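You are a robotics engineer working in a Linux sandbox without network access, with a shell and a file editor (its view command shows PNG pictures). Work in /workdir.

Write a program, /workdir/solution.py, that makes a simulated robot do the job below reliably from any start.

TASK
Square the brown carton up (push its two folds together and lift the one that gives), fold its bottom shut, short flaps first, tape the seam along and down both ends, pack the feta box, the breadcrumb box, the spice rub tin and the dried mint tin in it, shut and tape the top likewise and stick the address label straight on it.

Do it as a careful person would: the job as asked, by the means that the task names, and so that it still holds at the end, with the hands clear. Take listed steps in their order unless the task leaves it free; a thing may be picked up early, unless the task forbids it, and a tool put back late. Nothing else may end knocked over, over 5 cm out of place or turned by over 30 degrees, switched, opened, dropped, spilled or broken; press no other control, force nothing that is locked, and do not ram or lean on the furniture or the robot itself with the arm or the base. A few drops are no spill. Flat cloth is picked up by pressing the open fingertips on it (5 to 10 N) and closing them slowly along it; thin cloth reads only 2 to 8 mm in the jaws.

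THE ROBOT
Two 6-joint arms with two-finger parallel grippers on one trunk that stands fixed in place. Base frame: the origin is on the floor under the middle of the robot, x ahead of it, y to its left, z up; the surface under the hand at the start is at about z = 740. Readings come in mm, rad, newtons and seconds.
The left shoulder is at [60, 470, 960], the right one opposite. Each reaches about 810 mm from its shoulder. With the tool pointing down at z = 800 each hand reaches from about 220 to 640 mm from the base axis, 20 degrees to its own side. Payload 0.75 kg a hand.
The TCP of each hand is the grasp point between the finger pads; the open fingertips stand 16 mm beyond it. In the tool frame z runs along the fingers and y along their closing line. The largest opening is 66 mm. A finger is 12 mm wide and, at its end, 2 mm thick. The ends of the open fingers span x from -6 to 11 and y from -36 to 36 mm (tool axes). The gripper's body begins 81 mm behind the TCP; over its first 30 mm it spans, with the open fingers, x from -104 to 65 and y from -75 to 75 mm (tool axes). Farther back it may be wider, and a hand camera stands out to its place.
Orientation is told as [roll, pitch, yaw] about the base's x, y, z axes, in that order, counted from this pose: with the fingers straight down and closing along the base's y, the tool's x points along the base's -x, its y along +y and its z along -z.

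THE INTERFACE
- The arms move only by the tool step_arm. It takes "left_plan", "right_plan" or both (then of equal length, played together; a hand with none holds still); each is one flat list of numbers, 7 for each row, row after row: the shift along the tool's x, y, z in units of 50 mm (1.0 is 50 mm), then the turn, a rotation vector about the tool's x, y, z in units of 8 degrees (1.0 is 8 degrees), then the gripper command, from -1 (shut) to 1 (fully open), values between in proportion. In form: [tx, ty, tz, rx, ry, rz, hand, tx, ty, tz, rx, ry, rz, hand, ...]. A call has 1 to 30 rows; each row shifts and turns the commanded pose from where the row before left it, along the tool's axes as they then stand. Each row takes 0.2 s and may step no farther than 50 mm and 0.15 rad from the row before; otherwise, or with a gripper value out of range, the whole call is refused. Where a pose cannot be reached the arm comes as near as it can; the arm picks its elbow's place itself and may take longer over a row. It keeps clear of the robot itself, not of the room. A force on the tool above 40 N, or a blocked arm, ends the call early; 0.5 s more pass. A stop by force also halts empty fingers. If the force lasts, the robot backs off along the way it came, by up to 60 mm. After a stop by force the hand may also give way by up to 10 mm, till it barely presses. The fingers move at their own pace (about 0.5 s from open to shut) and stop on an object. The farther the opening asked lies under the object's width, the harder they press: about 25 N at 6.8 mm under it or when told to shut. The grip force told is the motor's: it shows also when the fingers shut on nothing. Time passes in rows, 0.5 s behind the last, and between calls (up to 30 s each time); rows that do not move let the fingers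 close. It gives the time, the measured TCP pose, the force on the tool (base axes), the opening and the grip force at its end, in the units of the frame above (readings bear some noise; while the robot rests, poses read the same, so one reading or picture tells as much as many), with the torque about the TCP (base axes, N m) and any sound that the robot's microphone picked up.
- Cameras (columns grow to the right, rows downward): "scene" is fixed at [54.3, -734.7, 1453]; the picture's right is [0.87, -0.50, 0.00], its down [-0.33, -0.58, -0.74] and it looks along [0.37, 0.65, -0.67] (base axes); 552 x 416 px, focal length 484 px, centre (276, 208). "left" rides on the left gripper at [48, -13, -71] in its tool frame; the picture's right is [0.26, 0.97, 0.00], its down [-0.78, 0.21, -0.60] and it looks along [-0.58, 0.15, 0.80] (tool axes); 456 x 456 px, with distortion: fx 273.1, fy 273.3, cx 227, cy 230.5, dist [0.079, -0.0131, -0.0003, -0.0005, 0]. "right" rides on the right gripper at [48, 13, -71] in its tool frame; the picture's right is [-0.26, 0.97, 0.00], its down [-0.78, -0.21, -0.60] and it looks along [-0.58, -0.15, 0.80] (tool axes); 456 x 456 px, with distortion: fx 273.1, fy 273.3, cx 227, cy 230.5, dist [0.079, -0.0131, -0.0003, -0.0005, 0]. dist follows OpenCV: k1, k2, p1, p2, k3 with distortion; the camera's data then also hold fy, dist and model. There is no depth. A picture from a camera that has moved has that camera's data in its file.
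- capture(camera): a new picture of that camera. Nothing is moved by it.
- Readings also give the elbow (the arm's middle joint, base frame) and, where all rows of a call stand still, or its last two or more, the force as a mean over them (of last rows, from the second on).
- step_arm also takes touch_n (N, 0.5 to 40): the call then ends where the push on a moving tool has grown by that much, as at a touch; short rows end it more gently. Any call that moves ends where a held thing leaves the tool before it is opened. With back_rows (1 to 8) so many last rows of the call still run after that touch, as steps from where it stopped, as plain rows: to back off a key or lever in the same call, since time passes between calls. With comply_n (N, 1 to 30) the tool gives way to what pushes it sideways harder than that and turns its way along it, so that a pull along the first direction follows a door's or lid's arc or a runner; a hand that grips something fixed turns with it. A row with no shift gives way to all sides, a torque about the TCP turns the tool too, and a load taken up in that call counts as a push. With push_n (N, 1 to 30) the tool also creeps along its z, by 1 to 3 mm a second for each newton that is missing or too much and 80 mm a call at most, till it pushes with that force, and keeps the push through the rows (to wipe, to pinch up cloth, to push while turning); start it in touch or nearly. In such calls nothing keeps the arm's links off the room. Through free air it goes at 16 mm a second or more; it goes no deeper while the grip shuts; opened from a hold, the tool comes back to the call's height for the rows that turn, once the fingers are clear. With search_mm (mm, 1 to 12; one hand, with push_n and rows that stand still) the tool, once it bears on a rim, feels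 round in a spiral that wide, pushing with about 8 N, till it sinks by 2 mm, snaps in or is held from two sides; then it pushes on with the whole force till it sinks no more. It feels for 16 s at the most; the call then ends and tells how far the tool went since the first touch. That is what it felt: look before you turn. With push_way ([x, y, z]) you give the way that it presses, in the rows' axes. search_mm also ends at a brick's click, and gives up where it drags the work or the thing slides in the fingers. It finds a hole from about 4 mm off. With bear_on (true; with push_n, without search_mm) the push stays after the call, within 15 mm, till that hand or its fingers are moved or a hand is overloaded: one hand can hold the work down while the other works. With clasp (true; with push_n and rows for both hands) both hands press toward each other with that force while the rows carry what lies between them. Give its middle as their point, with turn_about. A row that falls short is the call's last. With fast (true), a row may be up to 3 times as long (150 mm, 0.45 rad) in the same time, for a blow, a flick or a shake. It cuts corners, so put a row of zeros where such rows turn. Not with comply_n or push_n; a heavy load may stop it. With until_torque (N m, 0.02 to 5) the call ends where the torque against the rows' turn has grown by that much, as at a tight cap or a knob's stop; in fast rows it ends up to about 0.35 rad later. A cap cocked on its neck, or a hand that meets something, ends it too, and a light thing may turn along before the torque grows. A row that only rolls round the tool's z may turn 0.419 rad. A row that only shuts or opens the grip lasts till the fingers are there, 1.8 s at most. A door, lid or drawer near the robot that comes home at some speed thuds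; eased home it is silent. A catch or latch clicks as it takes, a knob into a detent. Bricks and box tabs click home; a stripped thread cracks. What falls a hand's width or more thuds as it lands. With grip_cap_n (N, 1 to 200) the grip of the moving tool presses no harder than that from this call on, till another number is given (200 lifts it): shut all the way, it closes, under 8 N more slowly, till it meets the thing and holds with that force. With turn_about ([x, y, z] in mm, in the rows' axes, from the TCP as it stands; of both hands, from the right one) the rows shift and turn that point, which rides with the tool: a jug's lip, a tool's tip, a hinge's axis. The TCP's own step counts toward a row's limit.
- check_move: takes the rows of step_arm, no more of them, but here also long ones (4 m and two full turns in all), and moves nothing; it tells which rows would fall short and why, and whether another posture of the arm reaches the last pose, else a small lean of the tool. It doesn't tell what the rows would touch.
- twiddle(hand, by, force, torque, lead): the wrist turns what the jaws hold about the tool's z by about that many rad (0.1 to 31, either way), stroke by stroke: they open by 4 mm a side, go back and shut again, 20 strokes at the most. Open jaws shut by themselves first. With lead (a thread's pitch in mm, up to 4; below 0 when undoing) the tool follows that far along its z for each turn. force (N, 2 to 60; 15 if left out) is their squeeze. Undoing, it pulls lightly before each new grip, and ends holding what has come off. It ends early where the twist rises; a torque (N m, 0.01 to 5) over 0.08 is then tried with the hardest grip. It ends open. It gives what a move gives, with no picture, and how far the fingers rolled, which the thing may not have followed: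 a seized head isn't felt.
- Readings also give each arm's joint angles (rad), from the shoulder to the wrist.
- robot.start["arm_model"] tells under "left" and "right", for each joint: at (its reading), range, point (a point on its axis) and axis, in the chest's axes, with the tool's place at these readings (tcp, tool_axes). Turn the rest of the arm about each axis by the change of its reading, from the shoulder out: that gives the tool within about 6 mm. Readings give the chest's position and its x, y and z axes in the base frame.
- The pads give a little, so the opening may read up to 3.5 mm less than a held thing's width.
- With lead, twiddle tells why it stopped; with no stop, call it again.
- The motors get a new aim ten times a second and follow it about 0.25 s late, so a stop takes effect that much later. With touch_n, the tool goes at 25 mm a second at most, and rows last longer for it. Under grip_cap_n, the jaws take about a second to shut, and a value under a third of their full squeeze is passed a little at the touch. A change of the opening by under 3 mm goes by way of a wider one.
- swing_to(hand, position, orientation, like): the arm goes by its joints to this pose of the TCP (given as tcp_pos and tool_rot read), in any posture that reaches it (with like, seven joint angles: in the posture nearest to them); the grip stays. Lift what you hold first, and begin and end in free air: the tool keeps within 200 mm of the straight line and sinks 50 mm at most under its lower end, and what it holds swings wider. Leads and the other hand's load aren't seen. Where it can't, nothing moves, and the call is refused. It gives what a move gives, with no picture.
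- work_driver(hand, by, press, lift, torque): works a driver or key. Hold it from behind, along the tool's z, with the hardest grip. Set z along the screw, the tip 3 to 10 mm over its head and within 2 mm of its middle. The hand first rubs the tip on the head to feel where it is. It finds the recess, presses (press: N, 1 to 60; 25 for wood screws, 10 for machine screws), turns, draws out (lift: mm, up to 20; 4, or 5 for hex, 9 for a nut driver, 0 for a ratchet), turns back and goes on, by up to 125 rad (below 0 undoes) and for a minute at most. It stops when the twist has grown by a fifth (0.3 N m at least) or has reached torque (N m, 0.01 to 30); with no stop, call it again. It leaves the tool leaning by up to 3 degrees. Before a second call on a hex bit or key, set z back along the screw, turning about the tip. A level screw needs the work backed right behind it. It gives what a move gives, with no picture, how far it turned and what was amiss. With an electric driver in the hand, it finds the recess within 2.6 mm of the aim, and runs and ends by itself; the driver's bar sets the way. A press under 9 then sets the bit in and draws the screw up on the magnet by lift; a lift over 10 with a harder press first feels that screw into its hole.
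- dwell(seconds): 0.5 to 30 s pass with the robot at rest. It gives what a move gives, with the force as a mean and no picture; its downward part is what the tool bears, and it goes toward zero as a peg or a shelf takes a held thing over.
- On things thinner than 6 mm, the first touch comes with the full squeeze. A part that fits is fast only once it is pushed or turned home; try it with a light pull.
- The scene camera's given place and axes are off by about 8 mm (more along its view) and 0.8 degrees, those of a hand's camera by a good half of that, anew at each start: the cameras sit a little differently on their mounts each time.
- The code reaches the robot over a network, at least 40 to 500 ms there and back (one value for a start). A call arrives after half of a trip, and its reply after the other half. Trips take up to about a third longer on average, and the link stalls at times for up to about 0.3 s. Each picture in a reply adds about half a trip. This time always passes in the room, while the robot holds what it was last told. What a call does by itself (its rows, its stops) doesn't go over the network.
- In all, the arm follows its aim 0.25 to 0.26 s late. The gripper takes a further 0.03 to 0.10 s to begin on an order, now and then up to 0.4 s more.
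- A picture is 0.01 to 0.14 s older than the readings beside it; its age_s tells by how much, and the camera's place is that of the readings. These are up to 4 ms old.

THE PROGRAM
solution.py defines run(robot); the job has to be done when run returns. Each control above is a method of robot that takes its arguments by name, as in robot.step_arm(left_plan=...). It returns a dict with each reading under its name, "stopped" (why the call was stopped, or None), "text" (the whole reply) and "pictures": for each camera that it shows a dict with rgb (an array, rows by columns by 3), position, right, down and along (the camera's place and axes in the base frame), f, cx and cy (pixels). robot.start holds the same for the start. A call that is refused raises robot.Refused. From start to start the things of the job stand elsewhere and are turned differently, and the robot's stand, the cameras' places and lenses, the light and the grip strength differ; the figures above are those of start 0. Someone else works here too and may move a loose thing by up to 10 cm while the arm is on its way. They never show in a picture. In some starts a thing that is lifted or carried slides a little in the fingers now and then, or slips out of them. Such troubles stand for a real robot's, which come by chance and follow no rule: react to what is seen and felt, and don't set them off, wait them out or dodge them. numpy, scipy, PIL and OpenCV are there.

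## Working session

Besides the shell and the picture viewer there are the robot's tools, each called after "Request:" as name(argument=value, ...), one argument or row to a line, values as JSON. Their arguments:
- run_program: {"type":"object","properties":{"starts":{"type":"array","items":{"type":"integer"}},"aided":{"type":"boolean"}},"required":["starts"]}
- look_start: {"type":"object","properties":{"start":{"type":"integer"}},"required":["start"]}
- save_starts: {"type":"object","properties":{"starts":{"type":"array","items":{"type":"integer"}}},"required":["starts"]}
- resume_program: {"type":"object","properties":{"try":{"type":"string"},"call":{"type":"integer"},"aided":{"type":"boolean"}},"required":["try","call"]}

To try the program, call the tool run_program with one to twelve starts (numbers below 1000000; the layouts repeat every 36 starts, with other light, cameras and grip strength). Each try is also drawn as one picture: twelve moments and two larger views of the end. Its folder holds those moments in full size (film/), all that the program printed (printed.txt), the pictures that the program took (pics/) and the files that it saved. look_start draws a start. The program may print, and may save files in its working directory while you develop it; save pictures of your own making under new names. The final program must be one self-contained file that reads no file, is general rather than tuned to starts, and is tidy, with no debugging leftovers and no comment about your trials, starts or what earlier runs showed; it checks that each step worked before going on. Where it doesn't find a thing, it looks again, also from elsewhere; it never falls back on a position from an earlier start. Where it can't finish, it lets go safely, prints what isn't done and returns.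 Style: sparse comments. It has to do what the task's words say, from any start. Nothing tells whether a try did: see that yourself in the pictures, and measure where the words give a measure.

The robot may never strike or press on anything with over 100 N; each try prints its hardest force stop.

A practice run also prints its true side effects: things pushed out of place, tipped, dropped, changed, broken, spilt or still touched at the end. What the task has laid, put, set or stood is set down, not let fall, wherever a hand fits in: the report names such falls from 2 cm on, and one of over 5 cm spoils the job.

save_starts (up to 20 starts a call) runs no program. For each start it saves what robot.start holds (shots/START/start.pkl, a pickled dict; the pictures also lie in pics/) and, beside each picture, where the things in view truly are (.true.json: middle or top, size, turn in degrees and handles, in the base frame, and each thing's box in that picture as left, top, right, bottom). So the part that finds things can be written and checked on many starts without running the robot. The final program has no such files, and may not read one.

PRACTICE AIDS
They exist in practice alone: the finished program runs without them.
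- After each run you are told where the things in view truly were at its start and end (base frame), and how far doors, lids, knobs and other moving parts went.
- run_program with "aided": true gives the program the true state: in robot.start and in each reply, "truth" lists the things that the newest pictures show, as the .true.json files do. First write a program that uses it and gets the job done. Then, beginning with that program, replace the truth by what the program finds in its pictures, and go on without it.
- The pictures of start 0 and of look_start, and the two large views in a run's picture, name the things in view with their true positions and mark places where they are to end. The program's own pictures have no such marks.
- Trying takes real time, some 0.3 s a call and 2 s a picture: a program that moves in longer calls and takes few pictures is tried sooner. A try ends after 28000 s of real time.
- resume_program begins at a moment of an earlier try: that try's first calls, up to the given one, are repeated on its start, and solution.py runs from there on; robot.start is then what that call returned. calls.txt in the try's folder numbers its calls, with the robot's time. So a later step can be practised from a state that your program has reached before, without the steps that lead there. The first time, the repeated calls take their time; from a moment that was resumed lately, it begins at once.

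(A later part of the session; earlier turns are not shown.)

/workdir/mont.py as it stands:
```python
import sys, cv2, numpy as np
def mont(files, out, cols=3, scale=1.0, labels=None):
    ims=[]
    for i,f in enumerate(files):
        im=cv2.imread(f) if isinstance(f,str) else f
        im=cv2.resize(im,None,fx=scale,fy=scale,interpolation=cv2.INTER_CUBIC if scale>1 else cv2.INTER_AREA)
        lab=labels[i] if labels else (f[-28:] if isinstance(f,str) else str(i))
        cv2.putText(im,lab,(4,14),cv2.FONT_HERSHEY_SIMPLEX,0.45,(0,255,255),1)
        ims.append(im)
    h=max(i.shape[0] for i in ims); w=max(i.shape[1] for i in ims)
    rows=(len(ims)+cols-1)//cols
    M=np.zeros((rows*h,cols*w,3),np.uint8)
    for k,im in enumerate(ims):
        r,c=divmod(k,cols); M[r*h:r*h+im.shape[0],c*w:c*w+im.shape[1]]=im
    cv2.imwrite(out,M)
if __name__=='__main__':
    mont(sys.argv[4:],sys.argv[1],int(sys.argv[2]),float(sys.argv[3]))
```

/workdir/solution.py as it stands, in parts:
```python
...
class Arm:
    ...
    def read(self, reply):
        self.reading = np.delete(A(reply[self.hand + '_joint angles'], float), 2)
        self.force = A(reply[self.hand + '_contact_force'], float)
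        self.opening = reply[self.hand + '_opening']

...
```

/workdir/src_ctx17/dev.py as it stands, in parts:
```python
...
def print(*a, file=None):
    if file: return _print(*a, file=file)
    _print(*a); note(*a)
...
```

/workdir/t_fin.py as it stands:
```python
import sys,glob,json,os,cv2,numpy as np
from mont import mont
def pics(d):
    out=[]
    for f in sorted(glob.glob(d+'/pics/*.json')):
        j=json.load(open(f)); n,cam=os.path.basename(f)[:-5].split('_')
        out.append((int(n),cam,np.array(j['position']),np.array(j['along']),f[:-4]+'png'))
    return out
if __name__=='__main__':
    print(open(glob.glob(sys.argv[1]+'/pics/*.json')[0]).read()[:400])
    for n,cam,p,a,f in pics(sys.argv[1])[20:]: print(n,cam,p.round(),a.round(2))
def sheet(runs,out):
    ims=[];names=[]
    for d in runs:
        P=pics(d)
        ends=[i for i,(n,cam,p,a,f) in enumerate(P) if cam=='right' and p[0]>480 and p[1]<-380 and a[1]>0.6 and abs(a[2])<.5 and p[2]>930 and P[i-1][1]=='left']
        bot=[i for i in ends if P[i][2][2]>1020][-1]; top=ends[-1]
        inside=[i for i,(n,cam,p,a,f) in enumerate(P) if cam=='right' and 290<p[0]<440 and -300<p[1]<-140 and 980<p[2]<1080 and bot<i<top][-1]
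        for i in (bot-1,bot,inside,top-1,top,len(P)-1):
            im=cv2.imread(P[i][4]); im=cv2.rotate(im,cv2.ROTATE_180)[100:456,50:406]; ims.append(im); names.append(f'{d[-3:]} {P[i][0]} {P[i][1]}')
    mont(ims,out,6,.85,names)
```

View /workdir/v/c.png

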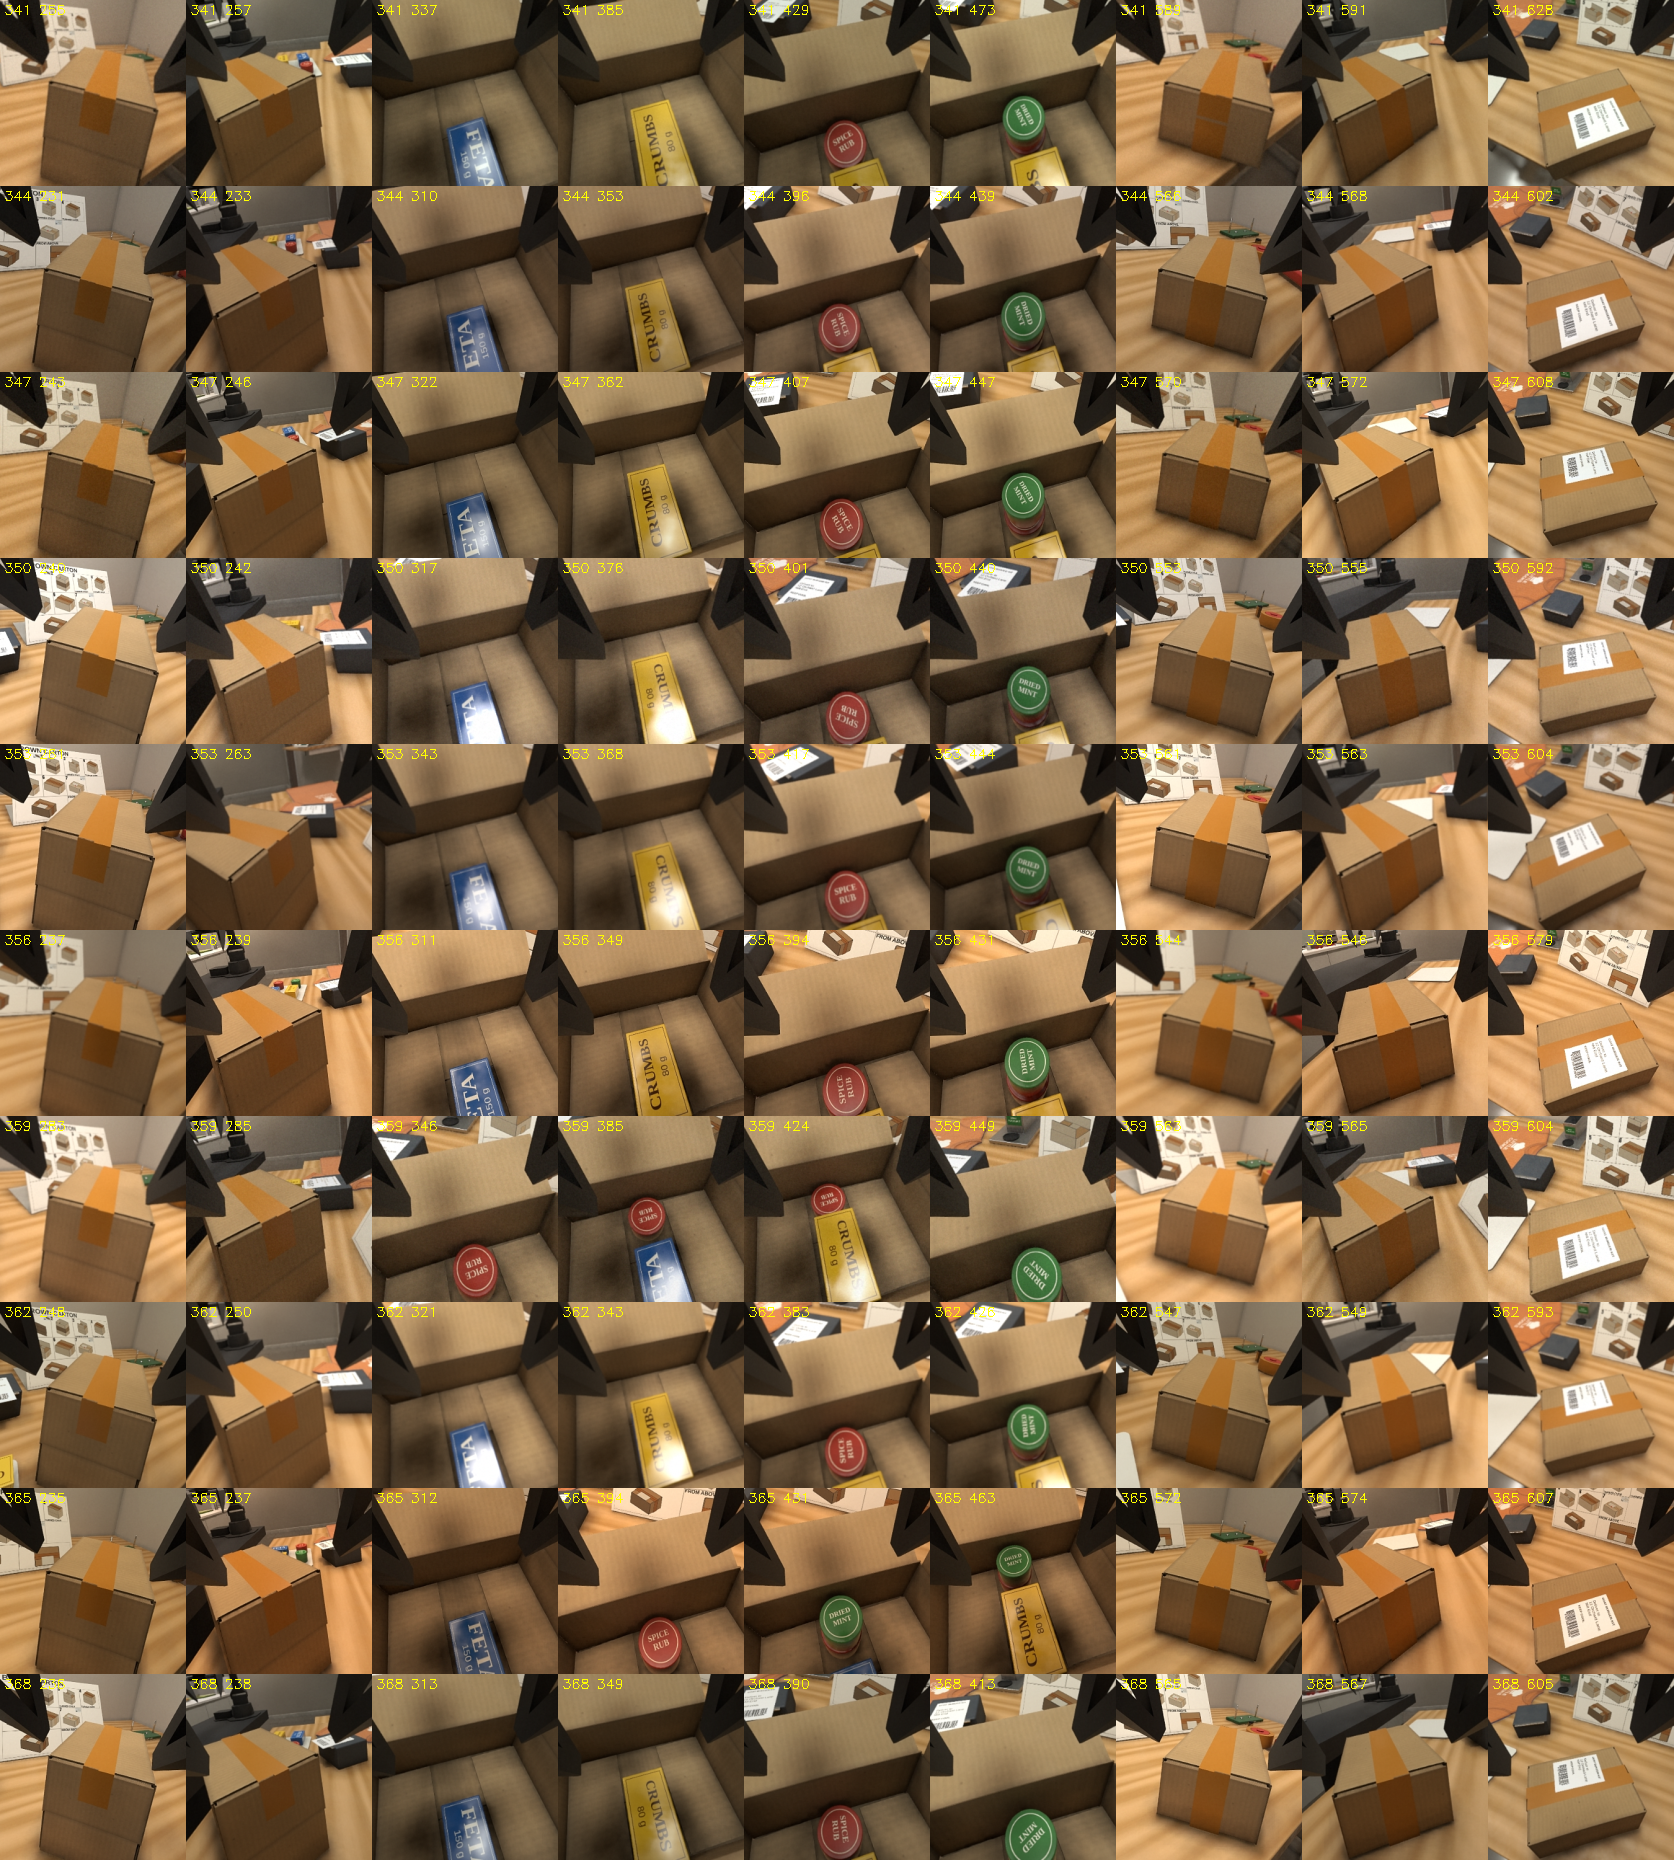

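```bash
cd /workdir; for d in runs/083_* runs/084_*; do cmp -s solution.py $d/solution.py || echo differs $d; done; python3 - <<'EOF'
from t_fin import *
for d in sorted(glob.glob('runs/08[34]_*')):
    P=pics(d)
    aim=[n for n,cam,p,a,f in P if cam=='left' and n>120 and abs(a[2])<.12 and p[2]<960]
    tries=[n for k,n in enumerate(aim) if k==0 or n-aim[k-1]>20]
    t=open(d+'/printed.txt').read()
    print(d[-3:],'tapings',len(tries),'slips',t.count('left the'),'elsewhere',t.count('does not show'),'stopped','Stopped because' in t)
EOF
python3 -m py_compile solution.py
```

```text
310 tapings 3 slips 0 elsewhere 0 stopped False
313 tapings 2 slips 0 elsewhere 0 stopped False
316 tapings 2 slips 1 elsewhere 1 stopped False
319 tapings 2 slips 2 elsewhere 1 stopped False
322 tapings 2 slips 0 elsewhere 0 stopped False
325 tapings 3 slips 1 elsewhere 0 stopped False
328 tapings 2 slips 0 elsewhere 0 stopped False
331 tapings 3 slips 1 elsewhere 1 stopped False
334 tapings 2 slips 0 elsewhere 0 stopped False
337 tapings 2 slips 1 elsewhere 1 stopped False
341 tapings 2 slips 0 elsewhere 0 stopped False
344 tapings 2 slips 0 elsewhere 0 stopped False
347 tapings 2 slips 0 elsewhere 0 stopped False
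350 tapings 2 slips 1 elsewhere 0 stopped False
353 tapings 1 slips 0 elsewhere 0 stopped False
356 tapings 2 slips 0 elsewhere 0 stopped False
359 tapings 2 slips 0 elsewhere 0 stopped False
362 tapings 2 slips 0 elsewhere 1 stopped False
365 tapings 2 slips 0 elsewhere 1 stopped False
368 tapings 3 slips 0 elsewhere 0 stopped False
```

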